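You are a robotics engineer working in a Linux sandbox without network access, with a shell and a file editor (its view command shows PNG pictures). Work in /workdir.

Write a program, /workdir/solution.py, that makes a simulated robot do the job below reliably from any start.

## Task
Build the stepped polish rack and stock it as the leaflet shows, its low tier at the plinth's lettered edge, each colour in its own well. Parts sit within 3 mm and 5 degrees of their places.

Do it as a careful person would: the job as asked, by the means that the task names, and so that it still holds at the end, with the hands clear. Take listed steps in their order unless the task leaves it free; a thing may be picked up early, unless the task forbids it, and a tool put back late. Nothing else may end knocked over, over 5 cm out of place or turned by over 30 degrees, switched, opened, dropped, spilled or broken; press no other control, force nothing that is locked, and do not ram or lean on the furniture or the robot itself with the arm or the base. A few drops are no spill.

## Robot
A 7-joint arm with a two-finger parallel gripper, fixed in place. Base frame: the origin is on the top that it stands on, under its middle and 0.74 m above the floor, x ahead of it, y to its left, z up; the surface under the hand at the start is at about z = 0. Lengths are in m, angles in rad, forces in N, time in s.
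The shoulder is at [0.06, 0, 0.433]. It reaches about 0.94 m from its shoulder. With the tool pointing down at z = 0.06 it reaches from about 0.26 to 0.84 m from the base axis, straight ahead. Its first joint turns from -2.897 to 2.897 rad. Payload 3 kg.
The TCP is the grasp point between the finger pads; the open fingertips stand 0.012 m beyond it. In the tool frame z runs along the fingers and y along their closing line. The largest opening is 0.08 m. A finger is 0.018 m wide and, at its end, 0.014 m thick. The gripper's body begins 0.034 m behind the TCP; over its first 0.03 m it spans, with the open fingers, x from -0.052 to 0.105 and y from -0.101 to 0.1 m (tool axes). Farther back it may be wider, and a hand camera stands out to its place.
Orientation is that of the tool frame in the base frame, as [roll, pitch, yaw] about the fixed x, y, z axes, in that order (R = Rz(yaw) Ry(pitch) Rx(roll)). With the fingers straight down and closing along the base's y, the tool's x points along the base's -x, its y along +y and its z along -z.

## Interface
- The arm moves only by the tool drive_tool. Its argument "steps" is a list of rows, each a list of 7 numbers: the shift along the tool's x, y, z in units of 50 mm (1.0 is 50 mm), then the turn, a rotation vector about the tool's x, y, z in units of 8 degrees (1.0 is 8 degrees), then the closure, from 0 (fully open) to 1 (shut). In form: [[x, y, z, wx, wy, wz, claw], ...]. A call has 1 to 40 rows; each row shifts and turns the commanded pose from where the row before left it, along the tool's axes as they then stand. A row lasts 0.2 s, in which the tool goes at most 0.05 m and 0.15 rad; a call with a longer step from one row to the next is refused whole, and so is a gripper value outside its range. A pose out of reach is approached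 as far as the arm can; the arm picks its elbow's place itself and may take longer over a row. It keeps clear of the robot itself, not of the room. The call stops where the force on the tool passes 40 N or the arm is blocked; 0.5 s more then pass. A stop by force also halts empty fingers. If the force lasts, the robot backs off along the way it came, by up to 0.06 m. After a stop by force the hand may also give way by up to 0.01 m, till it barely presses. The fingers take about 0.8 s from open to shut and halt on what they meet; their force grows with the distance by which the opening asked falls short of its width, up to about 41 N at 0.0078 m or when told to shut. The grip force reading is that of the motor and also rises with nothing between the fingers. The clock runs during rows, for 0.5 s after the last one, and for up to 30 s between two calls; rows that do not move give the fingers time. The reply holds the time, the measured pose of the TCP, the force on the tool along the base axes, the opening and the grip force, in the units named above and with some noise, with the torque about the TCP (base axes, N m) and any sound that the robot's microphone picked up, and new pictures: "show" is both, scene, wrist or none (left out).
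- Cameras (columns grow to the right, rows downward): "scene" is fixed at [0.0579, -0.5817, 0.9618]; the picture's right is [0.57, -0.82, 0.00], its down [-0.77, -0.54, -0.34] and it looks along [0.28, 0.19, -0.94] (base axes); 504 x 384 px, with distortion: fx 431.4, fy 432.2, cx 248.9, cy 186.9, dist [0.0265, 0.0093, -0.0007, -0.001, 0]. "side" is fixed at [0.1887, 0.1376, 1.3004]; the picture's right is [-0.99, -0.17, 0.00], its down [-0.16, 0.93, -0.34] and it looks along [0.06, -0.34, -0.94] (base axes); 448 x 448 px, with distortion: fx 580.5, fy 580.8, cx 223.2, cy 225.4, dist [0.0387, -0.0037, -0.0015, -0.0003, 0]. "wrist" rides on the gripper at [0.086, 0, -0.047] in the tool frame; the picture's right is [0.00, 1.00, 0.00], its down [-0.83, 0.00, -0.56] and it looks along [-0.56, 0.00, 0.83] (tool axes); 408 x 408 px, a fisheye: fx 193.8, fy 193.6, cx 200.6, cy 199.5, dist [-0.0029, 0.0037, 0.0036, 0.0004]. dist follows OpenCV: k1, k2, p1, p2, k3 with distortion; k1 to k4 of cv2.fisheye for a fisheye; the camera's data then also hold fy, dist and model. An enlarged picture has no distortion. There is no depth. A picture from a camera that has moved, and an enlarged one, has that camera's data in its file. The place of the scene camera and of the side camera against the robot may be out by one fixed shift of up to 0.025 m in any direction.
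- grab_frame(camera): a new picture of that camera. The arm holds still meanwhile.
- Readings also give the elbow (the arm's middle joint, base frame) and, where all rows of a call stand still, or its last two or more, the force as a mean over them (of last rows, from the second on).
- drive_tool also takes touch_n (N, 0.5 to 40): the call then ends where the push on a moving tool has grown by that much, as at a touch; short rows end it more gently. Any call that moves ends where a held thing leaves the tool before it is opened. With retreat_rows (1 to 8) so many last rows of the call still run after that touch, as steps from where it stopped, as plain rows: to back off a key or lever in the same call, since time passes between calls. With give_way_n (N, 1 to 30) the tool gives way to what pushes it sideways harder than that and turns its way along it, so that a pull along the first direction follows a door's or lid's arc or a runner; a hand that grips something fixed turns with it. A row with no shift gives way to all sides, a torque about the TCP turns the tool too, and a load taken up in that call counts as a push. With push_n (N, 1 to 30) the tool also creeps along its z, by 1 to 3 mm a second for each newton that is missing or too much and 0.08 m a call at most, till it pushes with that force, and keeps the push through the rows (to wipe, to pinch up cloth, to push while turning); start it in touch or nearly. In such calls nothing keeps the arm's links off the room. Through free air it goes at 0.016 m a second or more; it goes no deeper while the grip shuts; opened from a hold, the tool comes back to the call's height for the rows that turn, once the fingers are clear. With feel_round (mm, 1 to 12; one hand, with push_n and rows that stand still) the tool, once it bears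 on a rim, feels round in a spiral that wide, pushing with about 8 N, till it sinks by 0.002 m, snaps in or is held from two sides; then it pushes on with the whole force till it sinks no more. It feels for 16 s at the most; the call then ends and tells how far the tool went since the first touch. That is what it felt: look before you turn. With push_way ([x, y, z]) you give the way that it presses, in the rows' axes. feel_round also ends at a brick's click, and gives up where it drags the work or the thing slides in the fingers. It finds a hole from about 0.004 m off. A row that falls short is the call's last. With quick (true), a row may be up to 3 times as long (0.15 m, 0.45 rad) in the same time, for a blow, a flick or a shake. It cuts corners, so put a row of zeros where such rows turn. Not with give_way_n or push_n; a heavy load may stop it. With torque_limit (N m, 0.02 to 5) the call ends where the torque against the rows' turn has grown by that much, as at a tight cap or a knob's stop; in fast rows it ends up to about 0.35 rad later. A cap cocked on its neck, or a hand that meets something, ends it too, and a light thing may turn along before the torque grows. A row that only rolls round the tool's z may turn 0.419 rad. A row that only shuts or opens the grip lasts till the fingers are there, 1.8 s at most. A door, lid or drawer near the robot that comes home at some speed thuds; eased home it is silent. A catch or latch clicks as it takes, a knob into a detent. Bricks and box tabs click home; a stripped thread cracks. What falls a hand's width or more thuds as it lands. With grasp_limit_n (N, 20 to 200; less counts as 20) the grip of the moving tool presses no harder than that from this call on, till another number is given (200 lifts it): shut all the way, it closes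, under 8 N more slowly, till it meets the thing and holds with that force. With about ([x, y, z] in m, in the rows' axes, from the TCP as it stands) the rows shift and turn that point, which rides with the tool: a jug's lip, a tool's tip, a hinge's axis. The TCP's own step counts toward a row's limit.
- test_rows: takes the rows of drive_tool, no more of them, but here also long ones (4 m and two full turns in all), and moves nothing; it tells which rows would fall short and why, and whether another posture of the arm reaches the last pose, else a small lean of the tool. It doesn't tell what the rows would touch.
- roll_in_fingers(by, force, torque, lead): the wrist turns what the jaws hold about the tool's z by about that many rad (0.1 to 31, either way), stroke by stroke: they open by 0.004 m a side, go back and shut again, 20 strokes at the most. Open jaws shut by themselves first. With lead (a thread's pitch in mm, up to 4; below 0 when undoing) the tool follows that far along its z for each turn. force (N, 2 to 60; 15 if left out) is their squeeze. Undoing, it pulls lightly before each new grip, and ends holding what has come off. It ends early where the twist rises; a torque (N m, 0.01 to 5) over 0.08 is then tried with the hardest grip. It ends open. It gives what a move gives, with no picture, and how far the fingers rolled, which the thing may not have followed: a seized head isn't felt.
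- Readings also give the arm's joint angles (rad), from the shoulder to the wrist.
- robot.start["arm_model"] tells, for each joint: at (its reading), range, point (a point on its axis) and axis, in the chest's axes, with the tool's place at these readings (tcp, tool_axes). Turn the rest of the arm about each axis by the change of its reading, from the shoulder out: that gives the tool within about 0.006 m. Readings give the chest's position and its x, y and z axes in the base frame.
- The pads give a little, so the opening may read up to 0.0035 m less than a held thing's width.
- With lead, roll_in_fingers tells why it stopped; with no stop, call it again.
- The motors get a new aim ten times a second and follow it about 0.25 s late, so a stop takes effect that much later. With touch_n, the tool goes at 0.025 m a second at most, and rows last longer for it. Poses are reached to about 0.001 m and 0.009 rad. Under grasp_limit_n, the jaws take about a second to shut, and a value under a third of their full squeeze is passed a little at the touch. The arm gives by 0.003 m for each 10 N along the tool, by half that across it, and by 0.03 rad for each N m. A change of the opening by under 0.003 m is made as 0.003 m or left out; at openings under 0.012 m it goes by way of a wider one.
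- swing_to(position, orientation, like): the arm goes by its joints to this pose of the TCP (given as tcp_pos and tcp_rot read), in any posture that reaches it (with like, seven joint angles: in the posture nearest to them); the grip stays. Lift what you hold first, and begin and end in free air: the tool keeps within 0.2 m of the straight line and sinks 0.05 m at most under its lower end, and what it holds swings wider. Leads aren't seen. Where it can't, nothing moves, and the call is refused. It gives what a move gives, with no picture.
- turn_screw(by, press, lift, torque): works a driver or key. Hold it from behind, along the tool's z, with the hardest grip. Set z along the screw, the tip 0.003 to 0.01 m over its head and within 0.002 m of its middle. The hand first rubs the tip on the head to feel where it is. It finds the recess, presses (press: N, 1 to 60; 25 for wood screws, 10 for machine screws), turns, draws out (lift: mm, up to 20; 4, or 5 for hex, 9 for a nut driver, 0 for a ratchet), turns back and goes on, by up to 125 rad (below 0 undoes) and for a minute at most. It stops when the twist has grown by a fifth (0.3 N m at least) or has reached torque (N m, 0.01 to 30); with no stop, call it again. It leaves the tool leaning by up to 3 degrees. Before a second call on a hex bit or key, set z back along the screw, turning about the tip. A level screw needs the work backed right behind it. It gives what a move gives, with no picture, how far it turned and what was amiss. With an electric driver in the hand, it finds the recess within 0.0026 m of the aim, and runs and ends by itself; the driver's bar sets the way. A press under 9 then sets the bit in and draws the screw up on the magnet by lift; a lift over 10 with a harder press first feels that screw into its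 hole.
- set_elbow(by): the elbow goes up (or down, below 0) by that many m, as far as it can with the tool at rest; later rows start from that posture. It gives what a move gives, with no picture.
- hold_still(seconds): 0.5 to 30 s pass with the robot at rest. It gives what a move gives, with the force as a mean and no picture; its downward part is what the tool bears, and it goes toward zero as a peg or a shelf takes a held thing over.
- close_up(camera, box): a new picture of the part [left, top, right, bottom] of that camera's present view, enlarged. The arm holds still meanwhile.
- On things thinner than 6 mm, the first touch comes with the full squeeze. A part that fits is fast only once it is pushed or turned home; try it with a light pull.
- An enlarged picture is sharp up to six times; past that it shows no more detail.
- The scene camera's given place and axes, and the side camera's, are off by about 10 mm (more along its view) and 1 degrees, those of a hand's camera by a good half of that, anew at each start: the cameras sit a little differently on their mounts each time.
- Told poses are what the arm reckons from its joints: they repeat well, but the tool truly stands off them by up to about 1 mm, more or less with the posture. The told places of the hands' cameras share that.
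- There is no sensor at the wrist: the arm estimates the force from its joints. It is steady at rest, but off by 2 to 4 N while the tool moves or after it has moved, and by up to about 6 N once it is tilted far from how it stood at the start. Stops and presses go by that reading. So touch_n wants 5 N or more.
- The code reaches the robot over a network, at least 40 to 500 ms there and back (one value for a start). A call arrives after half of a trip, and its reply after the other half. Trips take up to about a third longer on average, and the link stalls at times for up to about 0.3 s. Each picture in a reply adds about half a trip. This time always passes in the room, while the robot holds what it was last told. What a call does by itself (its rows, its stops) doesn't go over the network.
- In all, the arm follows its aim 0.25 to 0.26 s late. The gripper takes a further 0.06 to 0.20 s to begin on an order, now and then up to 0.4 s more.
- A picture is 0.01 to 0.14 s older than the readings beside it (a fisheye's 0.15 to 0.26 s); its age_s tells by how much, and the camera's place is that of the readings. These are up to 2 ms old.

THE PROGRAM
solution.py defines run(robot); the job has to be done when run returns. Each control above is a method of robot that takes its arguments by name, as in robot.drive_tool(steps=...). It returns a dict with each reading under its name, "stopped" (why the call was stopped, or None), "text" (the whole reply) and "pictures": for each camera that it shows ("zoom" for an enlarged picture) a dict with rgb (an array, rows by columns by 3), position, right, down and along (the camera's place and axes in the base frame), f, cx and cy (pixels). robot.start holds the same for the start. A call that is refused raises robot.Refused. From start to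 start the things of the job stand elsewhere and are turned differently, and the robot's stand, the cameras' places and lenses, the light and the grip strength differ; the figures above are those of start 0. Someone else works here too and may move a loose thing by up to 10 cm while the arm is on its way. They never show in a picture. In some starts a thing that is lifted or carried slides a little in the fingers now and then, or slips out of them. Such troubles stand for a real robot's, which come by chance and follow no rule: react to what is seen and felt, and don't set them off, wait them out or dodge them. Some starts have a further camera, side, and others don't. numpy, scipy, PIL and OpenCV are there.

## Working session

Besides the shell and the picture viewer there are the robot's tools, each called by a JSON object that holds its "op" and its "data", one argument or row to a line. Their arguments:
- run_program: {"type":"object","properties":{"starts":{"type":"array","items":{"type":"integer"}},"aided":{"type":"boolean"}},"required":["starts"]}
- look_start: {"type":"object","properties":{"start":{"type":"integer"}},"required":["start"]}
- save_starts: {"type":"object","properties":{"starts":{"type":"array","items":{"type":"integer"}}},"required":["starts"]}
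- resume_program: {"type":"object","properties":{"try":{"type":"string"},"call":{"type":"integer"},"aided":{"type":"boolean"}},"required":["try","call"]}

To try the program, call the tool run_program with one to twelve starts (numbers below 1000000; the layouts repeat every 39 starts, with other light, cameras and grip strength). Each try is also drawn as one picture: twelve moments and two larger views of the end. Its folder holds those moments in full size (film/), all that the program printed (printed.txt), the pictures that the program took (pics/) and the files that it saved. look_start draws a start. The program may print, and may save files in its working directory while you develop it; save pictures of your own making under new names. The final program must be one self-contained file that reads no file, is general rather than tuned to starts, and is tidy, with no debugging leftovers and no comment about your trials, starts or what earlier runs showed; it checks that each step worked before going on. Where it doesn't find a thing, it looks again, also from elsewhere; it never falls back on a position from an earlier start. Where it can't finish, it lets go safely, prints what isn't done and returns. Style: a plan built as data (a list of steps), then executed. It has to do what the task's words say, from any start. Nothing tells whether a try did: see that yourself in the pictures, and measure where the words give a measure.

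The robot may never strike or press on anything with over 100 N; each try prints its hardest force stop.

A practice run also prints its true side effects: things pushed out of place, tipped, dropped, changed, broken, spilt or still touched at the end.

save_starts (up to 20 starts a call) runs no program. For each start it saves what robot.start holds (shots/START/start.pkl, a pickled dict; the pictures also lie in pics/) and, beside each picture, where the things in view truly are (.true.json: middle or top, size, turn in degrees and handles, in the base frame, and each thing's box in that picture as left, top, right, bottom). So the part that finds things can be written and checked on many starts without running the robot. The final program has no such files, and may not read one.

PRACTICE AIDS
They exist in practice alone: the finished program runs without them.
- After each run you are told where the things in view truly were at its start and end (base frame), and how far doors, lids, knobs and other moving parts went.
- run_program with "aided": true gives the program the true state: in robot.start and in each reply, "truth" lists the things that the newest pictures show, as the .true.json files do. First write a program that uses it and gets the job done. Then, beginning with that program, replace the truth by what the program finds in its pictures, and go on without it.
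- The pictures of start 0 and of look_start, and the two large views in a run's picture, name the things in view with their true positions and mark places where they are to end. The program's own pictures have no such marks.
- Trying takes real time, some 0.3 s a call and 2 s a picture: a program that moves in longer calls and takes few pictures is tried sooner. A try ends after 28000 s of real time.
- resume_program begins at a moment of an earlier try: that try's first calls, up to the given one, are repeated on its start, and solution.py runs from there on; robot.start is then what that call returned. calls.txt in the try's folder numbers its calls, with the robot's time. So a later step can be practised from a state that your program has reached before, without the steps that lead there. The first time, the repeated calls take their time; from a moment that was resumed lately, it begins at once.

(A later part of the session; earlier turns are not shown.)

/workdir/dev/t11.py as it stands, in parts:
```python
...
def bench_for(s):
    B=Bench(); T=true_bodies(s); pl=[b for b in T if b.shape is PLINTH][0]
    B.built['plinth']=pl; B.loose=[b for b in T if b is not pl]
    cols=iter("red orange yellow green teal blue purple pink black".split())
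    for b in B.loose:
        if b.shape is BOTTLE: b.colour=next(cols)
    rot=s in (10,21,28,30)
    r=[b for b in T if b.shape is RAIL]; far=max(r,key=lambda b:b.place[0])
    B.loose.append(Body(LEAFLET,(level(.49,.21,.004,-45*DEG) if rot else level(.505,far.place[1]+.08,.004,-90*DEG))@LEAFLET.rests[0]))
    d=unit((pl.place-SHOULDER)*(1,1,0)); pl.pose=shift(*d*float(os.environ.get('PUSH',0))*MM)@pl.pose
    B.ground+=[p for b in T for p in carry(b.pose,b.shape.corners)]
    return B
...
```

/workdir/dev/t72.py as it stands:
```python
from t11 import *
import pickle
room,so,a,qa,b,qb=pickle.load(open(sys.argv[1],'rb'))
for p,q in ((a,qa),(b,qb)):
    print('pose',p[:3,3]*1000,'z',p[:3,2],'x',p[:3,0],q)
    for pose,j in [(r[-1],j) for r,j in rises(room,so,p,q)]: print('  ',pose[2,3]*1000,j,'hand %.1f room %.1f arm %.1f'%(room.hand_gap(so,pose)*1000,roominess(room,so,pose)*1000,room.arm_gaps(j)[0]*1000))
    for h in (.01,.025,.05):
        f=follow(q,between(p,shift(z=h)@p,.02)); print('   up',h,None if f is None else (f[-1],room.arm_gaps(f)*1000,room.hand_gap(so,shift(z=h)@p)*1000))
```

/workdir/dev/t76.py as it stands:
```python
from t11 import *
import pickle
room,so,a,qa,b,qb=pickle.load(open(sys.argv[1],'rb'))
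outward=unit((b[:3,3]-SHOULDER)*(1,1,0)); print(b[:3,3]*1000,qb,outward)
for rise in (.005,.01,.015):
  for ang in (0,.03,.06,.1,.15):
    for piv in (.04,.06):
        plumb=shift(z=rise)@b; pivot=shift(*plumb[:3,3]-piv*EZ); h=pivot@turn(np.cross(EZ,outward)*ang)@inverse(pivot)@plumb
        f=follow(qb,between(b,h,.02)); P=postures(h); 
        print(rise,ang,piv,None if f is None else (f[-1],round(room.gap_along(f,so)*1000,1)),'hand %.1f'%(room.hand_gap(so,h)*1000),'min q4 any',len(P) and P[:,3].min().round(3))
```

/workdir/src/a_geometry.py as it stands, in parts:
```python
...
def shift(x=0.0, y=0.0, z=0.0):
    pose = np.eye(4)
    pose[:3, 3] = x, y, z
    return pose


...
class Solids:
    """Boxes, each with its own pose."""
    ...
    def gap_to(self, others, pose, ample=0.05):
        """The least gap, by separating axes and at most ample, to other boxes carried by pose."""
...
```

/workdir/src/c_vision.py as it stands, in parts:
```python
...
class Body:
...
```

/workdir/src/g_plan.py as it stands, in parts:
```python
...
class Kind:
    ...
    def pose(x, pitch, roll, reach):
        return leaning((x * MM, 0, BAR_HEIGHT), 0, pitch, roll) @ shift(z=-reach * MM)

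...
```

```bash
cd /workdir/dev; export OMP_NUM_THREADS=1; python3 - <<'EOF'
s=open('t11.py').read()
s=s.replace("""    rot=s in (10,21,28,30)
    r=[""","""    bt=[b for b in B.loose if b.shape is BOTTLE]; S=lambda:Solids([(b.pose,b.shape.solids) for b in B.bodies])
    for c in cols:
        for d in sorted(itertools.product(np.arange(-.12,.13,.02),repeat=2),key=lambda d:np.hypot(*d)):
            p=shift(*np.mean([b.pose[:3,3] for b in bt],0)+(*d,0))
            if S().gap_to(BOTTLE.body,p)>.028 and np.linalg.norm((p[:3,3]-SHOULDER)[:2])>.35: B.loose.append(Body(BOTTLE,p,c)); break
    rot=s in (10,21,28,30)
    r=[""",1)
open('t11.py','w').write(s)
EOF
(python3 t11.py $(seq 0 38) > /tmp/all39.txt 2>&1 &); DUMP=/tmp/h10.pkl python3 t66.py 10;  python3 t72.py /tmp/h10.pkl | tail -6; python3 t76.py /tmp/h10.pkl | head -22
```

```text
   up 0.05 (array([ 0.02,  0.07, -0.07,  2.81,  0.38,  0.5 ,  0.38]), array([106.64,  91.74,  80.72,  90.45]), np.float64(45.589592864541046))
pose [223.78 158.18 151.66] z [ 0.25  0.07 -0.97] x [0.93 0.24 0.26] [ 0.1   0.08  0.47  2.95 -2.4   0.17 -0.44]
   151.66396516389696 [ 0.1   0.08  0.47  2.95 -2.4   0.17 -0.44] hand 6.2 room 6.2 arm 19.5
   up 0.01 (array([ 0.11,  0.02,  0.46,  2.96, -2.36,  0.12, -0.48]), array([19.47, 15.93]), np.float64(11.310893210480549))
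   up 0.025 (array([ 0.09, -0.07,  0.45,  2.99, -2.27,  0.06, -0.58]), array([19.47, 15.1 , 10.87]), np.float64(11.310893210480549))
   up 0.05 None
[223.78 158.18 151.66] [ 0.1   0.08  0.47  2.95 -2.4   0.17 -0.44] [ 0.72  0.69 -0.  ]
0.005 0 0.04 (array([ 0.11,  0.05,  0.46,  2.95, -2.38,  0.15, -0.46]), np.float64(6.2)) hand 8.0 min q4 any 2.861
0.005 0 0.06 (array([ 0.11,  0.05,  0.46,  2.95, -2.38,  0.15, -0.46]), np.float64(6.2)) hand 8.0 min q4 any 2.861
0.005 0.03 0.04 (array([ 0.11,  0.05,  0.43,  2.96, -2.27,  0.13, -0.59]), np.float64(6.2)) hand 8.2 min q4 any 2.836
0.005 0.03 0.06 (array([ 0.11,  0.05,  0.43,  2.96, -2.27,  0.13, -0.6 ]), np.float64(6.2)) hand 8.2 min q4 any 2.835
0.005 0.06 0.04 None hand 8.5 min q4 any 2.812
0.005 0.06 0.06 None hand 8.3 min q4 any 2.808
0.005 0.1 0.04 None hand 8.8 min q4 any 2.779
0.005 0.1 0.06 None hand 8.5 min q4 any 2.773
0.005 0.15 0.04 None hand 9.3 min q4 any 2.738
0.005 0.15 0.06 None hand 8.5 min q4 any 2.729
0.01 0 0.04 (array([ 0.11,  0.02,  0.46,  2.96, -2.36,  0.12, -0.48]), np.float64(6.2)) hand 11.3 min q4 any 2.864
0.01 0 0.06 (array([ 0.11,  0.02,  0.46,  2.96, -2.36,  0.12, -0.48]), np.float64(6.2)) hand 11.3 min q4 any 2.864
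0.01 0.03 0.04 (array([ 0.11,  0.02,  0.42,  2.97, -2.24,  0.11, -0.63]), np.float64(6.2)) hand 11.4 min q4 any 2.839
0.01 0.03 0.06 (array([ 0.11,  0.02,  0.42,  2.97, -2.24,  0.11, -0.63]), np.float64(6.2)) hand 11.0 min q4 any 2.838
0.01 0.06 0.04 None hand 11.5 min q4 any 2.815
0.01 0.06 0.06 None hand 10.6 min q4 any 2.812
0.01 0.1 0.04 None hand 11.6 min q4 any 2.782
0.01 0.1 0.06 None hand 10.2 min q4 any 2.776
0.01 0.15 0.04 None hand 11.7 min q4 any 2.741
0.01 0.15 0.06 None hand 9.6 min q4 any 2.732
0.015 0 0.04 (array([ 0.1 , -0.01,  0.46,  2.97, -2.33,  0.1 , -0.51]), np.float64(6.2)) hand 11.3 min q4 any 2.867
```

{"op": "run_program", "data": {
  "starts": [85,119,50,65,52,59],
  "aided": true
}}

```text
start 85: the program ran to its end; ended at 908 s after 543 calls; force stops 0; side effects: none; picture: runs/030_start85/film.png
truly, at the start (base frame, m): rack plinth middle [0.354, -0.279, 0.01], turned 80.0 degrees; stepped side middle [0.401, 0.002, 0.066], turned 174.0 degrees; stepped side middle [0.45, -0.003, 0.066], turned 174.0 degrees; rack tier middle [0.2, 0.023, 0.016], turned -96.0 degrees; guard rail middle [0.384, -0.534, 0.026], turned -88.0 degrees; gel polish middle [0.211, -0.54, 0.042], turned -88.0 degrees; gel polish middle [0.315, -0.605, 0.042], turned -97.0 degrees; gel polish middle [0.267, -0.472, 0.042], turned -88.0 degrees; rack tier middle [0.273, 0.015, 0.016], turned -96.0 degrees; guard rail middle [0.419, -0.533, 0.026], turned -88.0 degrees; gel polish middle [0.261, -0.594, 0.042], turned -136.0 degrees; gel polish middle [0.209, -0.474, 0.042], turned -88.0 degrees; gel polish middle [0.327, -0.536, 0.042], turned -88.0 degrees; rack tier middle [0.347, 0.008, 0.016], turned -96.0 degrees; guard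 rail middle [0.454, -0.532, 0.026], turned -88.0 degrees; gel polish middle [0.269, -0.538, 0.042], turned -88.0 degrees
truly, at the end (base frame, m): rack plinth middle [0.354, -0.279, 0.01], turned 80.0 degrees; stepped side middle [0.34, -0.363, 0.065], turned 80.0 degrees; stepped side middle [0.369, -0.196, 0.065], turned 80.0 degrees; rack tier middle [0.305, -0.272, 0.118], turned 80.0 degrees; guard rail middle [0.369, -0.283, 0.098], turned -100.0 degrees; gel polish middle [0.392, -0.334, 0.079], turned 85.0 degrees; gel polish middle [0.4, -0.288, 0.079], turned 120.0 degrees; gel polish middle [0.407, -0.241, 0.079], turned -44.0 degrees; rack tier middle [0.354, -0.28, 0.084], turned 80.0 degrees; guard rail middle [0.419, -0.29, 0.063], turned -100.0 degrees; gel polish middle [0.342, -0.326, 0.114], turned 110.0 degrees; gel polish middle [0.35, -0.28, 0.114], turned 8.0 degrees; gel polish middle [0.357, -0.233, 0.114], turned -52.0 degrees; rack tier middle [0.404, -0.288, 0.049], turned 80.0 degrees; guard rail middle [0.321, -0.274, 0.133], turned -100.0 degrees; gel polish middle [0.293, -0.318, 0.149], turned -20.0 degrees
The rack is built and stocked.

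start 119: the program ran to its end; ended at 713 s after 529 calls; force stops 0; side effects: none; picture: runs/030_start119/film.png
truly, at the start (base frame, m): rack plinth middle [0.326, -0.374, 0.01], turned -9.0 degrees; stepped side middle [0.392, -0.091, 0.066], turned -179.0 degrees; stepped side middle [0.442, -0.09, 0.066], turned -179.0 degrees; rack tier middle [0.19, -0.095, 0.016], turned -89.0 degrees; guard rail middle [0.38, -0.63, 0.026], turned -90.0 degrees; gel polish middle [0.091, -0.562, 0.034], turned -6.0 degrees; gel polish middle [0.323, -0.696, 0.042], turned -90.0 degrees; gel polish middle [0.232, -0.566, 0.042], turned -180.0 degrees; rack tier middle [0.264, -0.093, 0.016], turned -89.0 degrees; guard rail middle [0.415, -0.63, 0.026], turned -90.0 degrees; gel polish middle [0.265, -0.696, 0.042], turned -90.0 degrees; gel polish middle [0.152, -0.616, 0.034], turned 137.0 degrees; gel polish middle [0.323, -0.63, 0.042], turned -90.0 degrees; rack tier middle [0.338, -0.092, 0.016], turned -89.0 degrees; guard rail middle [0.45, -0.63, 0.026], turned -90.0 degrees; gel polish middle [0.265, -0.63, 0.042], turned -90.0 degrees
truly, at the end (base frame, m): rack plinth middle [0.326, -0.374, 0.01], turned -9.0 degrees; stepped side middle [0.242, -0.361, 0.065], turned -9.0 degrees; stepped side middle [0.41, -0.388, 0.065], turned -9.0 degrees; rack tier middle [0.334, -0.324, 0.118], turned -9.0 degrees; guard rail middle [0.323, -0.389, 0.098], turned -9.0 degrees; gel polish middle [0.272, -0.412, 0.079], turned -180.0 degrees; gel polish middle [0.318, -0.42, 0.079], turned -39.0 degrees; gel polish middle [0.365, -0.427, 0.079], turned -140.0 degrees; rack tier middle [0.326, -0.373, 0.084], turned -9.0 degrees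; guard rail middle [0.315, -0.439, 0.063], turned 171.0 degrees; gel polish middle [0.28, -0.362, 0.114], turned -40.0 degrees; gel polish middle [0.326, -0.369, 0.114], turned 179.0 degrees; gel polish middle [0.372, -0.377, 0.114], turned -43.0 degrees; rack tier middle [0.318, -0.423, 0.049], turned -9.0 degrees; guard rail middle [0.331, -0.339, 0.133], turned -9.0 degrees; gel polish middle [0.289, -0.312, 0.149], turned -10.0 degrees
rail of the low tier: the part slipped out of the fingers
The rack is built and stocked.

start 50: the program ran to its end; ended at 882 s after 562 calls; force stops 0; side effects: none; picture: runs/030_start50/film.png
truly, at the start (base frame, m): rack plinth middle [0.323, -0.127, 0.01], turned -170.0 degrees; stepped side middle [0.394, 0.158, 0.066], turned -174.0 degrees; stepped side middle [0.444, 0.163, 0.066], turned -174.0 degrees; rack tier middle [0.193, 0.138, 0.016], turned -84.0 degrees; guard rail middle [0.38, -0.38, 0.026], turned -90.0 degrees; gel polish middle [0.207, -0.38, 0.042], turned -90.0 degrees; gel polish middle [0.337, -0.466, 0.042], turned -43.0 degrees; gel polish middle [0.265, -0.314, 0.042], turned -90.0 degrees; rack tier middle [0.267, 0.145, 0.016], turned -84.0 degrees; guard rail middle [0.415, -0.38, 0.026], turned -90.0 degrees; gel polish middle [0.265, -0.446, 0.042], turned -90.0 degrees; gel polish middle [0.207, -0.314, 0.042], turned -90.0 degrees; gel polish middle [0.323, -0.38, 0.042], turned -90.0 degrees; rack tier middle [0.34, 0.153, 0.016], turned -84.0 degrees; guard rail middle [0.45, -0.38, 0.026], turned -90.0 degrees; gel polish middle [0.265, -0.38, 0.042], turned -90.0 degrees
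truly, at the end (base frame, m): rack plinth middle [0.323, -0.127, 0.01], turned -170.0 degrees; stepped side middle [0.407, -0.112, 0.065], turned -170.0 degrees; stepped side middle [0.239, -0.142, 0.065], turned -170.0 degrees; rack tier middle [0.332, -0.175, 0.118], turned -170.0 degrees; guard rail middle [0.313, -0.062, 0.063], turned 10.0 degrees; gel polish middle [0.362, -0.074, 0.079], turned -128.0 degrees; gel polish middle [0.316, -0.082, 0.079], turned 23.0 degrees; gel polish middle [0.27, -0.089, 0.079], turned 99.0 degrees; rack tier middle [0.324, -0.127, 0.084], turned -170.0 degrees; guard rail middle [0.321, -0.111, 0.098], turned 10.0 degrees; gel polish middle [0.371, -0.122, 0.114], turned -79.0 degrees; gel polish middle [0.325, -0.131, 0.114], turned -65.0 degrees; gel polish middle [0.278, -0.138, 0.114], turned -97.0 degrees; rack tier middle [0.315, -0.078, 0.049], turned -170.0 degrees; guard rail middle [0.33, -0.159, 0.133], turned 10.0 degrees; gel polish middle [0.38, -0.171, 0.149], turned 26.0 degrees
rail of the top tier: the part slipped out of the fingers
The rack is built and stocked.

start 65: the program ran to its end; ended at 671 s after 509 calls; force stops 0; side effects: none; picture: runs/030_start65/film.png
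truly, at the start (base frame, m): rack plinth middle [0.345, -0.211, 0.01], turned -159.0 degrees; stepped side middle [0.405, 0.06, 0.066], turned -180.0 degrees; stepped side middle [0.455, 0.06, 0.066], turned -180.0 degrees; rack tier middle [0.203, 0.06, 0.016], turned -90.0 degrees; guard rail middle [0.38, -0.48, 0.026], turned -90.0 degrees; gel polish middle [0.078, -0.448, 0.034], turned 123.0 degrees; gel polish middle [0.343, -0.525, 0.042], turned -99.0 degrees; gel polish middle [0.225, -0.425, 0.042], turned -64.0 degrees; rack tier middle [0.277, 0.06, 0.016], turned -90.0 degrees; guard rail middle [0.415, -0.48, 0.026], turned -90.0 degrees; gel polish middle [0.27, -0.531, 0.042], turned 55.0 degrees; gel polish middle [0.141, -0.402, 0.034], turned -11.0 degrees; gel polish middle [0.33, -0.447, 0.042], turned 85.0 degrees; rack tier middle [0.351, 0.06, 0.016], turned -90.0 degrees; guard rail middle [0.45, -0.48, 0.026], turned -90.0 degrees; gel polish middle [0.265, -0.48, 0.042], turned -90.0 degrees
truly, at the end (base frame, m): rack plinth middle [0.345, -0.211, 0.01], turned -159.0 degrees; stepped side middle [0.424, -0.18, 0.065], turned -159.0 degrees; stepped side middle [0.266, -0.242, 0.065], turned -159.0 degrees; rack tier middle [0.363, -0.257, 0.118], turned -159.0 degrees; guard rail middle [0.321, -0.149, 0.063], turned 21.0 degrees; gel polish middle [0.373, -0.151, 0.079], turned 82.0 degrees; gel polish middle [0.329, -0.167, 0.079], turned -6.0 degrees; gel polish middle [0.285, -0.184, 0.079], turned 16.0 degrees; rack tier middle [0.327, -0.164, 0.049], turned -159.0 degrees; guard rail middle [0.338, -0.195, 0.098], turned -159.0 degrees; gel polish middle [0.391, -0.197, 0.114], turned 125.0 degrees; gel polish middle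 [0.346, -0.214, 0.114], turned 101.0 degrees; gel polish middle [0.302, -0.231, 0.114], turned 135.0 degrees; rack tier middle [0.345, -0.21, 0.084], turned -159.0 degrees; guard rail middle [0.356, -0.242, 0.133], turned 21.0 degrees; gel polish middle [0.408, -0.244, 0.149], turned -65.0 degrees
The rack is built and stocked.

start 52: the program ran to its end; ended at 690 s after 527 calls; force stops 0; side effects: none; picture: runs/030_start52/film.png
truly, at the start (base frame, m): rack plinth middle [0.306, -0.321, 0.01], turned -85.0 degrees; stepped side middle [0.393, -0.041, 0.066], turned -177.0 degrees; stepped side middle [0.443, -0.038, 0.066], turned -177.0 degrees; rack tier middle [0.192, -0.053, 0.016], turned -87.0 degrees; guard rail middle [0.38, -0.58, 0.026], turned -90.0 degrees; gel polish middle [0.087, -0.501, 0.034], turned -60.0 degrees; gel polish middle [0.341, -0.653, 0.042], turned 138.0 degrees; gel polish middle [0.265, -0.514, 0.042], turned -90.0 degrees; rack tier middle [0.266, -0.048, 0.016], turned -87.0 degrees; guard rail middle [0.415, -0.58, 0.026], turned -90.0 degrees; gel polish middle [0.265, -0.646, 0.042], turned -90.0 degrees; gel polish middle [0.207, -0.514, 0.042], turned -90.0 degrees; gel polish middle [0.345, -0.565, 0.042], turned 116.0 degrees; rack tier middle [0.34, -0.044, 0.016], turned -87.0 degrees; guard rail middle [0.45, -0.58, 0.026], turned -90.0 degrees; gel polish middle [0.265, -0.58, 0.042], turned -90.0 degrees
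truly, at the end (base frame, m): rack plinth middle [0.306, -0.321, 0.01], turned -85.0 degrees; stepped side middle [0.299, -0.236, 0.065], turned -85.0 degrees; stepped side middle [0.314, -0.405, 0.065], turned -85.0 degrees; rack tier middle [0.356, -0.317, 0.118], turned -85.0 degrees; guard rail middle [0.29, -0.323, 0.098], turned -85.0 degrees; gel polish middle [0.256, -0.278, 0.079], turned -101.0 degrees; gel polish middle [0.26, -0.326, 0.079], turned 160.0 degrees; gel polish middle [0.265, -0.373, 0.079], turned -103.0 degrees; rack tier middle [0.306, -0.321, 0.084], turned -85.0 degrees; guard rail middle [0.241, -0.327, 0.063], turned 95.0 degrees; gel polish middle [0.306, -0.274, 0.114], turned -29.0 degrees; gel polish middle [0.309, -0.321, 0.114], turned -57.0 degrees; gel polish middle [0.314, -0.368, 0.114], turned 133.0 degrees; rack tier middle [0.257, -0.325, 0.049], turned -85.0 degrees; guard rail middle [0.34, -0.319, 0.133], turned -85.0 degrees; gel polish middle [0.355, -0.27, 0.149], turned -37.0 degrees
The rack is built and stocked.

start 59: the program ran to its end; ended at 970 s after 534 calls; force stops 0; side effects: none; picture: runs/030_start59/film.png
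truly, at the start (base frame, m): rack plinth middle [0.346, -0.107, 0.01], turned -24.0 degrees; stepped side middle [0.405, 0.16, 0.066], turned -180.0 degrees; stepped side middle [0.455, 0.16, 0.066], turned -180.0 degrees; rack tier middle [0.203, 0.16, 0.016], turned -90.0 degrees; guard rail middle [0.38, -0.38, 0.026], turned -90.0 degrees; gel polish middle [0.078, -0.356, 0.034], turned 96.0 degrees; gel polish middle [0.331, -0.471, 0.042], turned -141.0 degrees; gel polish middle [0.258, -0.298, 0.042], turned 72.0 degrees; rack tier middle [0.271, 0.167, 0.016], turned -85.0 degrees; guard rail middle [0.415, -0.38, 0.026], turned -90.0 degrees; gel polish middle [0.265, -0.446, 0.042], turned -90.0 degrees; gel polish middle [0.207, -0.314, 0.042], turned -90.0 degrees; gel polish middle [0.323, -0.38, 0.042], turned -90.0 degrees; rack tier middle [0.348, 0.147, 0.016], turned 92.0 degrees; guard rail middle [0.45, -0.38, 0.026], turned -90.0 degrees; gel polish middle [0.26, -0.35, 0.042], turned 13.0 degrees
truly, at the end (base frame, m): rack plinth middle [0.346, -0.107, 0.01], turned -24.0 degrees; stepped side middle [0.268, -0.073, 0.065], turned -24.0 degrees; stepped side middle [0.424, -0.142, 0.065], turned -24.0 degrees; rack tier middle [0.366, -0.062, 0.118], turned -24.0 degrees; guard rail middle [0.36, -0.077, 0.133], turned -24.0 degrees; gel polish middle [0.285, -0.13, 0.079], turned -118.0 degrees; gel polish middle [0.327, -0.15, 0.079], turned 14.0 degrees; gel polish middle [0.371, -0.17, 0.079], turned 93.0 degrees; rack tier middle [0.346, -0.108, 0.084], turned -24.0 degrees; guard rail middle [0.34, -0.123, 0.098], turned -24.0 degrees; gel polish middle [0.304, -0.085, 0.114], turned -111.0 degrees; gel polish middle [0.347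, -0.104, 0.114], turned -100.0 degrees; gel polish middle [0.39, -0.123, 0.114], turned -40.0 degrees; rack tier middle [0.326, -0.154, 0.049], turned -24.0 degrees; guard rail middle [0.32, -0.167, 0.063], turned -24.0 degrees; gel polish middle [0.325, -0.039, 0.149], turned 127.0 degrees
The rack is built and stocked.
```

```bash
cd /workdir; for r in 85 119 50 65 52 59; do echo "== $r"; grep -E "PRINT|TILT|STRAIGHTEN|TRUTH|REFUSED|stopped|examined|^real|is_in" runs/030_start$r/log.txt | grep -v "TILT.*: 0$" | cut -c1-170; done; grep -c . /tmp/all39.txt; grep -E "FAIL|HIND|Error" /tmp/all39.txt | cut -c1-300; ls runs/030_start50/
```

```text
== 85
   #40 swing_to REFUSED it found no way there; nothing moved from [-0.117, -0.349, 0.024, 2.904, 0.016, 0.588, 1.574] to [-0.25, 0.309, -0.548, 2.634, 0.591, 0.288, 1.965
   #49 drive_tool t=170 F=[-0.1, 0.5, 1.3] w=0.0097 stopped in row 8: the force on the tool changed by as much as was asked; the com at [0.305, -0.3576, 0.0965] []
   #69 swing_to REFUSED it found no way there; nothing moved from [-0.97, 0.051, 0.853, 2.749, 0.374, 0.387, 1.211] to [-0.864, 0.349, 0.38, 2.633, 1.824, -0.071, 0.969]
   #77 drive_tool t=212 F=[1.6, -0.3, 5.0] w=0.0097 stopped in row 8: the force on the tool changed by as much as was asked; the com at [0.3347, -0.1903, 0.0955] []
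   #109 drive_tool t=261 F=[0.8, -0.4, 3.1] w=0.0464 stopped in row 8: the force on the tool changed by as much as was asked; the com at [0.4021, -0.2903, 0.0593] []
   #139 drive_tool t=306 F=[0.4, -0.4, 2.1] w=0.0468 stopped in row 8: the force on the tool changed by as much as was asked; the com at [0.3499, -0.2999, 0.0897] []
   #160 swing_to REFUSED it found no way there; nothing moved from [-0.873, 0.552, 1.096, 2.789, 2.41, -0.565, 1.059] to [-0.152, -0.136, 0.214, 2.954, 0.133, 0.669, -3.0
   #160 swing_to REFUSED it found no way there; nothing moved from [-0.873, 0.552, 1.096, 2.789, 2.41, -0.565, 1.059] to [-0.512, 0.208, 0.655, 2.872, 1.272, 0.052, -1.02
   #170 drive_tool t=363 F=[0.4, -1.1, 0.4] w=0.0637 stopped in row 8: the force on the tool changed by as much as was asked; the com at [0.2817, 0.0141, 0.0297] []
   #197 drive_tool t=406 F=[0.2, 0.6, -0.6] w=0.0468 stopped in row 8: the force on the tool changed by as much as was asked; the com at [0.301, -0.2911, 0.1255] []
   #225 TILT of rail at 63: 1
   is_in False 3.7 [0.57 0.8  3.41] [0.16 0.88 1.99]
   #252 TILT of rail at 133: 1
   #259 TILT of rail at 98: 2
   #259 drive_tool t=488 F=[-0.7, 0.5, 1.7] w=0.004 stopped in row 8: the force on the tool changed by as much as was asked; the com at [0.3661, -0.2989, 0.1148] []
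   #288 drive_tool t=528 F=[-0.9, -0.4, 2.6] w=0.0036 stopped in row 8: the force on the tool changed by as much as was asked; the com at [0.3231, -0.2586, 0.1465] []
   #290 TILT of rail at 133: 1
   #319 drive_tool t=575 F=[-0.9, 0.5, 2.0] w=0.014 stopped in row 8: the force on the tool changed by as much as was asked; the com at [0.3922, -0.3345, 0.1024] []
   #344 drive_tool t=615 F=[2.7, -0.7, 3.2] w=0.014 stopped in row 8: the force on the tool changed by as much as was asked; the com at [0.3982, -0.2876, 0.1032] []
   #370 drive_tool t=654 F=[1.4, 0.5, 2.8] w=0.0137 stopped in row 8: the force on the tool changed by as much as was asked; the com at [0.4055, -0.2417, 0.1134] []
   #395 drive_tool t=695 F=[-1.1, 0.6, 4.7] w=0.014 stopped in row 8: the force on the tool changed by as much as was asked; the com at [0.3417, -0.3266, 0.1372] []
   #422 drive_tool t=736 F=[1.0, 1.6, 2.3] w=0.014 stopped in row 7: the force on the tool changed by as much as was asked; the com at [0.35, -0.2801, 0.137] []
   #447 drive_tool t=772 F=[0.7, -1.6, 2.1] w=0.013 stopped in row 8: the force on the tool changed by as much as was asked; the com at [0.3579, -0.2337, 0.1551] []
   #472 drive_tool t=808 F=[0.6, -0.5, 2.7] w=0.014 stopped in row 8: the force on the tool changed by as much as was asked; the com at [0.2929, -0.3183, 0.1727] []
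   #498 drive_tool t=846 F=[0.5, -0.8, 2.4] w=0.014 stopped in row 7: the force on the tool changed by as much as was asked; the com at [0.3, -0.2722, 0.1725] []
   #524 drive_tool t=888 F=[-0.1, 1.6, 3.3] w=0.014 stopped in row 7: the force on the tool changed by as much as was asked; the com at [0.3084, -0.2234, 0.1726] []
PRINT The rack is built and stocked.
real 1302 s, cpu 139, rss 692 MB, clock 908, calls 539
== 119
   #39 drive_tool t=131 F=[1.7, 0.2, -0.6] w=0.0096 stopped in row 4: the force on the tool changed by as much as was asked; the com at [0.2472, -0.3269, 0.1074] []
   #46 drive_tool t=140 F=[0.7, 1.0, 0.7] w=0.0096 stopped in row 8: the force on the tool changed by as much as was asked; the com at [0.2481, -0.328, 0.0961] []
   #73 drive_tool t=177 F=[1.4, 1.7, 0.9] w=0.0096 stopped in row 8: the force on the tool changed by as much as was asked; the com at [0.4161, -0.354, 0.0956] []
   #93 swing_to REFUSED it found no way there; nothing moved from [-0.314, 0.489, -0.26, 2.618, -1.967, -0.134, -3.304] to [-0.984, 0.11, -0.051, 2.38, 0.009, 0.652, -0.8
   #93 swing_to REFUSED it found no way there; nothing moved from [-0.314, 0.489, -0.26, 2.618, -1.967, -0.134, -3.304] to [-0.649, 0.299, -0.156, 2.499, -0.979, 0.259, -
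   #104 drive_tool t=217 F=[1.9, 0.6, 0.7] w=0.0467 stopped in row 8: the force on the tool changed by as much as was asked; the com at [0.3184, -0.4235, 0.054] []
   #124 swing_to REFUSED it found no way there; nothing moved from [-0.714, 0.372, -0.007, 2.772, -2.304, -0.002, -3.15] to [-0.97, 0.052, 0.003, 2.511, -0.0, 0.578, -0.8
   #134 drive_tool t=256 F=[0.6, 0.1, -1.1] w=0.0467 stopped in row 8: the force on the tool changed by as much as was asked; the com at [0.327, -0.3743, 0.0896] []
   #149 drive_tool t=274 F=[-0.4, -0.5, -0.4] w=0.0525 stopped in row 4: the force on the tool changed by as much as was asked; the com at [0.19, -0.1396, 0.026] []
   #162 drive_tool t=290 F=[0.8, 1.6, 0.8] w=0.0464 stopped in row 8: the force on the tool changed by as much as was asked; the com at [0.3794, -0.3319, 0.1298] []
   #179 drive_tool t=311 F=[1.0, 0.4, -1.4] w=0.0 stopped in row 4: the held thing left the tool; the commanded pose is now the me at [0.3807, -0.6453, 0.0698] []
PRINT rail of the low tier: the part slipped out of the fingers
   TRUTH guard rail [ 381. -630.   26.] yaw -90.0 tilt 4 [0.008, 0.045] nearest known 2 mm
   is_in False 0.1 [ 0.22 -0.08  0.37] [0.29 0.33 0.05]
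   #246 TILT of rail at 133: 1
   #253 TILT of rail at 98: 1
   #253 drive_tool t=399 F=[2.9, 1.0, 0.9] w=0.0038 stopped in row 8: the force on the tool changed by as much as was asked; the com at [0.2764, -0.3815, 0.1115] []
   #282 drive_tool t=429 F=[0.1, 0.2, 0.9] w=0.0038 stopped in row 8: the force on the tool changed by as much as was asked; the com at [0.3157, -0.3376, 0.1463] []
   #310 drive_tool t=463 F=[0.9, 0.8, 0.0] w=0.0142 stopped in row 8: the force on the tool changed by as much as was asked; the com at [0.2727, -0.411, 0.1018] []
   #336 drive_tool t=494 F=[1.2, -0.6, 0.8] w=0.0142 stopped in row 8: the force on the tool changed by as much as was asked; the com at [0.3186, -0.4189, 0.1016] []
   #361 drive_tool t=522 F=[1.0, 0.5, 0.4] w=0.0142 stopped in row 8: the force on the tool changed by as much as was asked; the com at [0.3649, -0.4266, 0.1019] []
   #386 drive_tool t=552 F=[1.4, 0.6, -0.3] w=0.0142 stopped in row 8: the force on the tool changed by as much as was asked; the com at [0.2802, -0.3613, 0.1375] []
   #412 drive_tool t=580 F=[2.0, 0.1, 0.8] w=0.0142 stopped in row 8: the force on the tool changed by as much as was asked; the com at [0.3265, -0.3682, 0.1374] []
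   #437 drive_tool t=609 F=[2.0, 1.0, 1.4] w=0.0133 stopped in row 8: the force on the tool changed by as much as was asked; the com at [0.3737, -0.3768, 0.1587] []
   #461 drive_tool t=636 F=[1.3, 0.8, 0.4] w=0.0142 stopped in row 7: the force on the tool changed by as much as was asked; the com at [0.2888, -0.3113, 0.1719] []
   #485 drive_tool t=665 F=[1.2, -0.3, 0.6] w=0.0142 stopped in row 8: the force on the tool changed by as much as was asked; the com at [0.336, -0.3194, 0.172] []
   #511 drive_tool t=696 F=[1.7, 0.5, 1.2] w=0.0142 stopped in row 8: the force on the tool changed by as much as was asked; the com at [0.3816, -0.3278, 0.1722] []
PRINT The rack is built and stocked.
real 1127 s, cpu 137, rss 680 MB, clock 713, calls 526
== 50
   #46 drive_tool t=176 F=[1.3, -0.2, 0.7] w=0.0098 stopped in row 8: the force on the tool changed by as much as was asked; the com at [0.4131, -0.1445, 0.0973] []
   #74 drive_tool t=214 F=[2.4, 0.3, 0.1] w=0.0097 stopped in row 8: the force on the tool changed by as much as was asked; the com at [0.2448, -0.1759, 0.0961] []
   #102 drive_tool t=251 F=[0.7, 2.0, 5.0] w=0.0468 stopped in row 8: the force on the tool changed by as much as was asked; the com at [0.3177, -0.0767, 0.0556] []
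   #131 drive_tool t=287 F=[2.7, -0.1, 0.9] w=0.0468 stopped in row 8: the force on the tool changed by as much as was asked; the com at [0.3265, -0.1265, 0.0905] []
   #150 swing_to REFUSED it found no way there; nothing moved from [-0.188, 0.347, 1.065, 2.784, 2.506, -0.353, 1.381] to [-0.56, -0.207, -0.03, 2.907, 0.182, 0.545, -2.4
   #150 swing_to REFUSED it found no way there; nothing moved from [-0.188, 0.347, 1.065, 2.784, 2.506, -0.353, 1.381] to [-0.374, 0.07, 0.518, 2.846, 1.344, 0.096, -0.55
   #151 swing_to REFUSED it found no way there; nothing moved from [-0.255, 0.199, 0.771, 2.824, 1.894, -0.12, 0.456] to [-0.374, 0.07, 0.518, 2.846, 1.344, 0.096, -0.556
   #162 drive_tool t=335 F=[2.2, 1.4, 1.1] w=0.0638 stopped in row 8: the force on the tool changed by as much as was asked; the com at [0.3341, -0.1829, 0.1318] []
   is_in False 2.2 [-0.57 -0.43  1.8 ] [-0.58 -0.41  1.91]
   #226 drive_tool t=419 F=[0.3, -0.5, 3.2] w=0.0041 stopped in row 8: the force on the tool changed by as much as was asked; the com at [0.3385, -0.1079, 0.112] []
   #228 TILT of rail at 98: 6
   STRAIGHTEN
   #237 TILT of rail at 98: 1
   #256 drive_tool t=459 F=[1.9, 0.9, 0.8] w=0.0 stopped in row 1: the held thing left the tool; the commanded pose is now the me at [0.4502, -0.3792, 0.0681] []
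PRINT rail of the top tier: the part slipped out of the fingers
   #295 TILT of rail at 133: 2
   #295 drive_tool t=520 F=[0.8, -0.6, 0.8] w=0.0042 stopped in row 8: the force on the tool changed by as much as was asked; the com at [0.3283, -0.1608, 0.1559] []
   is_in True -2.7 [ 1.32  0.38 -0.8 ] [ 1.33  0.34 -1.31]
   #327 drive_tool t=561 F=[2.3, 0.0, 2.6] w=0.0143 stopped in row 7: the force on the tool changed by as much as was asked; the com at [0.3622, -0.0758, 0.1027] []
   is_in True 2.6 [ 0.38 -1.22  0.69] [ 0.38 -1.22  0.69]
   #355 drive_tool t=599 F=[0.6, 0.2, 2.8] w=0.0143 stopped in row 7: the force on the tool changed by as much as was asked; the com at [0.3161, -0.0825, 0.1023] []
   is_in True 1.8 [ 0.95 -0.69  0.22] [ 0.95 -0.69  0.22]
   #387 drive_tool t=644 F=[0.2, -0.5, 0.2] w=0.0141 stopped in row 7: the force on the tool changed by as much as was asked; the com at [0.2695, -0.0886, 0.1022] []
   is_in True 1.6 [0.1  0.37 1.04] [0.1  0.37 1.04]
   #416 drive_tool t=684 F=[0.0, -0.5, 2.6] w=0.0143 stopped in row 8: the force on the tool changed by as much as was asked; the com at [0.3705, -0.122, 0.1375] []
   #442 drive_tool t=720 F=[0.6, -0.3, 3.2] w=0.0143 stopped in row 7: the force on the tool changed by as much as was asked; the com at [0.3251, -0.1308, 0.1375] []
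   #467 drive_tool t=755 F=[-0.2, 0.2, 1.9] w=0.0141 stopped in row 8: the force on the tool changed by as much as was asked; the com at [0.2787, -0.1395, 0.1368] []
   #493 drive_tool t=790 F=[1.0, -0.4, 1.6] w=0.0143 stopped in row 8: the force on the tool changed by as much as was asked; the com at [0.3803, -0.1708, 0.1723] []
   #518 drive_tool t=826 F=[0.2, -0.5, 1.3] w=0.0143 stopped in row 7: the force on the tool changed by as much as was asked; the com at [0.3349, -0.1789, 0.1723] []
   #544 drive_tool t=862 F=[1.9, -0.8, 2.4] w=0.0136 stopped in row 7: the force on the tool changed by as much as was asked; the com at [0.2869, -0.1875, 0.1911] []
PRINT The rack is built and stocked.
real 1359 s, cpu 180, rss 741 MB, clock 882, calls 559
== 65
   #41 drive_tool t=136 F=[-0.3, 1.8, -0.5] w=0.0097 stopped in row 7: the force on the tool changed by as much as was asked; the com at [0.4372, -0.211, 0.0957] []
   #69 drive_tool t=171 F=[0.0, 3.6, 5.0] w=0.0097 stopped in row 8: the force on the tool changed by as much as was asked; the com at [0.2792, -0.2737, 0.0956] []
   #89 swing_to REFUSED it found no way there; nothing moved from [-0.578, 0.511, 0.422, 2.801, -2.142, 0.243, 0.382] to [-0.558, 0.24, 0.007, 2.876, -0.076, 0.026, -0.85
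   #99 drive_tool t=206 F=[0.3, 1.3, 0.8] w=0.0467 stopped in row 7: the force on the tool changed by as much as was asked; the com at [0.327, -0.1639, 0.0549] []
   #126 drive_tool t=235 F=[0.6, 1.0, 1.7] w=0.0467 stopped in row 8: the force on the tool changed by as much as was asked; the com at [0.348, -0.2102, 0.0909] []
   #158 drive_tool t=275 F=[0.3, 0.4, 0.1] w=0.0639 stopped in row 8: the force on the tool changed by as much as was asked; the com at [0.3667, -0.2632, 0.1308] []
   is_in False 0.2 [-0.52 -0.08  0.26] [-0.42 -0.34  0.27]
   #215 TILT of rail at 133: 2
   #216 TILT of rail at 133: 1
   #223 TILT of rail at 98: 3
   #223 drive_tool t=345 F=[-0.4, 1.2, -0.4] w=0.0041 stopped in row 8: the force on the tool changed by as much as was asked; the com at [0.3237, -0.2029, 0.1148] []
   #255 TILT of rail at 133: 3
   #255 drive_tool t=376 F=[0.9, 1.0, -0.6] w=0.0041 stopped in row 8: the force on the tool changed by as much as was asked; the com at [0.3431, -0.249, 0.1493] []
   #256 TILT of rail at 133: 2
   #285 drive_tool t=411 F=[0.6, 0.3, -0.8] w=0.0143 stopped in row 8: the force on the tool changed by as much as was asked; the com at [0.3733, -0.1511, 0.1026] []
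   #310 drive_tool t=444 F=[-0.3, 0.9, 1.2] w=0.0143 stopped in row 8: the force on the tool changed by as much as was asked; the com at [0.3297, -0.1673, 0.1019] []
   #336 drive_tool t=478 F=[0.5, -0.4, -0.2] w=0.0143 stopped in row 8: the force on the tool changed by as much as was asked; the com at [0.2859, -0.1856, 0.1027] []
   #362 drive_tool t=508 F=[-0.5, 0.0, -0.1] w=0.0143 stopped in row 8: the force on the tool changed by as much as was asked; the com at [0.3913, -0.197, 0.1374] []
   #388 drive_tool t=539 F=[-1.1, 0.3, -1.2] w=0.0143 stopped in row 8: the force on the tool changed by as much as was asked; the com at [0.3465, -0.2134, 0.1371] []
   #415 drive_tool t=569 F=[1.3, 1.5, -1.3] w=0.0143 stopped in row 8: the force on the tool changed by as much as was asked; the com at [0.3035, -0.2315, 0.1379] []
   #441 drive_tool t=597 F=[-0.8, 1.9, 0.1] w=0.0143 stopped in row 8: the force on the tool changed by as much as was asked; the com at [0.4092, -0.2442, 0.1725] []
   #466 drive_tool t=625 F=[-0.2, 0.9, -0.2] w=0.0143 stopped in row 8: the force on the tool changed by as much as was asked; the com at [0.3649, -0.2618, 0.173] []
   #493 drive_tool t=654 F=[0.1, 0.5, -0.8] w=0.0143 stopped in row 8: the force on the tool changed by as much as was asked; the com at [0.3218, -0.278, 0.1727] []
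PRINT The rack is built and stocked.
real 1123 s, cpu 134, rss 686 MB, clock 671, calls 508
== 52
   #38 drive_tool t=132 F=[-1.7, -0.9, 1.8] w=0.0097 stopped in row 8: the force on the tool changed by as much as was asked; the com at [0.3329, -0.2341, 0.0953] []
   #66 drive_tool t=167 F=[0.2, -1.9, 3.3] w=0.0097 stopped in row 7: the force on the tool changed by as much as was asked; the com at [0.3465, -0.4034, 0.0956] []
   #97 drive_tool t=204 F=[-1.0, -2.1, 2.6] w=0.0466 stopped in row 8: the force on the tool changed by as much as was asked; the com at [0.2561, -0.3289, 0.056] []
   #128 drive_tool t=242 F=[-1.3, -1.4, 2.7] w=0.0466 stopped in row 8: the force on the tool changed by as much as was asked; the com at [0.3066, -0.3213, 0.0901] []
   #156 drive_tool t=273 F=[-0.3, -2.9, -1.4] w=0.0638 stopped in row 8: the force on the tool changed by as much as was asked; the com at [0.2508, -0.0494, 0.0292] []
   #182 drive_tool t=307 F=[-0.8, -2.2, 0.7] w=0.0638 stopped in row 8: the force on the tool changed by as much as was asked; the com at [0.3602, -0.3171, 0.131] []
   #203 TILT of rail at 98: 1
   is_in False 1.7 [0.24 0.3  1.83] [0.47 0.32 1.8 ]
   #246 drive_tool t=375 F=[-1.2, -3.2, -1.2] w=0.0037 stopped in row 8: the force on the tool changed by as much as was asked; the com at [0.293, -0.3546, 0.1118] []
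   #279 drive_tool t=407 F=[-1.1, -1.3, 0.5] w=0.0042 stopped in row 8: the force on the tool changed by as much as was asked; the com at [0.3427, -0.3513, 0.15] []
   #307 drive_tool t=438 F=[-1.6, -1.3, 1.7] w=0.0143 stopped in row 8: the force on the tool changed by as much as was asked; the com at [0.2558, -0.2786, 0.102] []
   #333 drive_tool t=469 F=[-0.3, -1.0, 3.3] w=0.0143 stopped in row 8: the force on the tool changed by as much as was asked; the com at [0.2598, -0.3261, 0.1023] []
   #360 drive_tool t=498 F=[-1.6, -2.8, 2.5] w=0.0143 stopped in row 8: the force on the tool changed by as much as was asked; the com at [0.2648, -0.3731, 0.1024] []
   #386 drive_tool t=528 F=[-2.6, -2.6, -0.2] w=0.0134 stopped in row 8: the force on the tool changed by as much as was asked; the com at [0.3052, -0.2748, 0.1568] []
   #410 drive_tool t=555 F=[-1.0, -1.6, 3.0] w=0.0141 stopped in row 8: the force on the tool changed by as much as was asked; the com at [0.3092, -0.322, 0.1374] []
   #436 drive_tool t=583 F=[-2.8, -0.6, 1.2] w=0.0143 stopped in row 8: the force on the tool changed by as much as was asked; the com at [0.3135, -0.3691, 0.1371] []
   #461 drive_tool t=612 F=[-1.0, -1.5, 0.8] w=0.0143 stopped in row 8: the force on the tool changed by as much as was asked; the com at [0.3558, -0.271, 0.1728] []
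   #486 drive_tool t=640 F=[-1.9, -2.5, 0.2] w=0.0143 stopped in row 8: the force on the tool changed by as much as was asked; the com at [0.3596, -0.3187, 0.1732] []
   #512 drive_tool t=673 F=[-3.0, -1.3, 2.1] w=0.0143 stopped in row 8: the force on the tool changed by as much as was asked; the com at [0.3642, -0.3648, 0.1725] []
PRINT The rack is built and stocked.
real 1155 s, cpu 135, rss 681 MB, clock 690, calls 527
== 59
   #37 swing_to REFUSED it found no way there; nothing moved from [1.52, 0.305, -0.984, 2.759, 0.339, 0.319, 1.794] to [0.148, 0.124, -0.145, 2.944, 1.554, 0.177, -2.702]
   #46 drive_tool t=193 F=[0.1, -0.6, -2.7] w=0.0098 stopped in row 4: the force on the tool changed by as much as was asked; the com at [0.2812, -0.0425, 0.1068] []
   #53 drive_tool t=207 F=[-0.8, -1.2, 1.0] w=0.0098 stopped in row 8: the force on the tool changed by as much as was asked; the com at [0.2821, -0.0417, 0.0967] []
   #80 drive_tool t=255 F=[0.0, 0.0, -2.9] w=0.0097 stopped in row 7: the force on the tool changed by as much as was asked; the com at [0.4371, -0.1119, 0.0985] []
   is_in True 2.3 [-0.43 -0.97  1.71] [-0.91 -2.02  3.31]
   #113 drive_tool t=305 F=[-0.5, 0.2, -1.0] w=0.0467 stopped in row 8: the force on the tool changed by as much as was asked; the com at [0.3255, -0.1538, 0.0548] []
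   #133 swing_to REFUSED it found no way there; nothing moved from [0.846, 0.449, 0.037, 2.683, 2.171, -0.017, 0.197] to [-0.416, -0.028, 0.022, 2.777, 0.002, 0.393, 0.02
   #143 drive_tool t=356 F=[0.4, 0.8, -4.5] w=0.0467 stopped in row 8: the force on the tool changed by as much as was asked; the com at [0.3641, -0.1162, 0.0895] []
   #169 drive_tool t=398 F=[0.6, -1.0, -3.8] w=0.0639 stopped in row 8: the force on the tool changed by as much as was asked; the com at [0.3301, 0.1495, 0.0276] []
   #195 drive_tool t=439 F=[0.1, -0.1, -1.6] w=0.0467 stopped in row 8: the force on the tool changed by as much as was asked; the com at [0.3851, -0.0705, 0.1247] []
   is_in False -0.7 [-0.35  0.07 -0.91] [-0.33  0.13 -0.62]
   #229 TILT of rail at 63: 4
   #250 TILT of rail at 133: 2
   #253 TILT of rail at 133: 1
   #257 TILT of rail at 98: 1
   #257 drive_tool t=528 F=[-1.3, 1.9, -1.9] w=0.0042 stopped in row 8: the force on the tool changed by as much as was asked; the com at [0.3541, -0.1281, 0.1144] []
   #287 drive_tool t=572 F=[-1.1, 1.1, 0.4] w=0.0039 stopped in row 8: the force on the tool changed by as much as was asked; the com at [0.404, -0.0957, 0.1468] []
   #316 drive_tool t=619 F=[-0.1, -0.2, -3.3] w=0.0143 stopped in row 7: the force on the tool changed by as much as was asked; the com at [0.2853, -0.1293, 0.1023] []
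   #341 drive_tool t=661 F=[-1.0, -1.7, -1.1] w=0.0143 stopped in row 8: the force on the tool changed by as much as was asked; the com at [0.3269, -0.1502, 0.1026] []
   #367 drive_tool t=699 F=[-1.0, 1.5, -0.7] w=0.0143 stopped in row 8: the force on the tool changed by as much as was asked; the com at [0.3711, -0.1691, 0.1022] []
   #392 drive_tool t=740 F=[-2.5, -1.3, -2.1] w=0.014 stopped in row 7: the force on the tool changed by as much as was asked; the com at [0.3042, -0.0861, 0.1505] []
   #417 drive_tool t=780 F=[-1.3, 0.1, -1.4] w=0.0144 stopped in row 8: the force on the tool changed by as much as was asked; the com at [0.347, -0.1044, 0.1375] []
   #442 drive_tool t=819 F=[0.3, 0.3, 1.9] w=0.0143 stopped in row 8: the force on the tool changed by as much as was asked; the com at [0.3906, -0.1236, 0.138] []
   #467 drive_tool t=861 F=[-1.3, 0.0, -0.7] w=0.0144 stopped in row 7: the force on the tool changed by as much as was asked; the com at [0.3256, -0.0395, 0.1718] []
   #492 drive_tool t=903 F=[-1.6, -0.6, -0.8] w=0.0143 stopped in row 7: the force on the tool changed by as much as was asked; the com at [0.3682, -0.0579, 0.1726] []
   #517 drive_tool t=944 F=[-1.6, -0.3, -1.9] w=0.0144 stopped in row 8: the force on the tool changed by as much as was asked; the com at [0.4105, -0.0767, 0.1725] []
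PRINT The rack is built and stocked.
real 1401 s, cpu 174, rss 742 MB, clock 970, calls 532
39
calls.pkl
calls.txt
film
film.png
fits.pkl
log.txt
pics
printed.txt
program.py
solution.py
state_0000.pkl
state_0052.pkl
state_0080.pkl
state_0108.pkl
state_0137.pkl
state_0168.pkl
state_0204.pkl
state_0244.pkl
state_0256.pkl
state_0266.pkl
state_0274.pkl
state_0307.pkl
state_0336.pkl
state_0364.pkl
state_0396.pkl
state_0422.pkl
state_0448.pkl
state_0473.pkl
state_0499.pkl
state_0524.pkl
```

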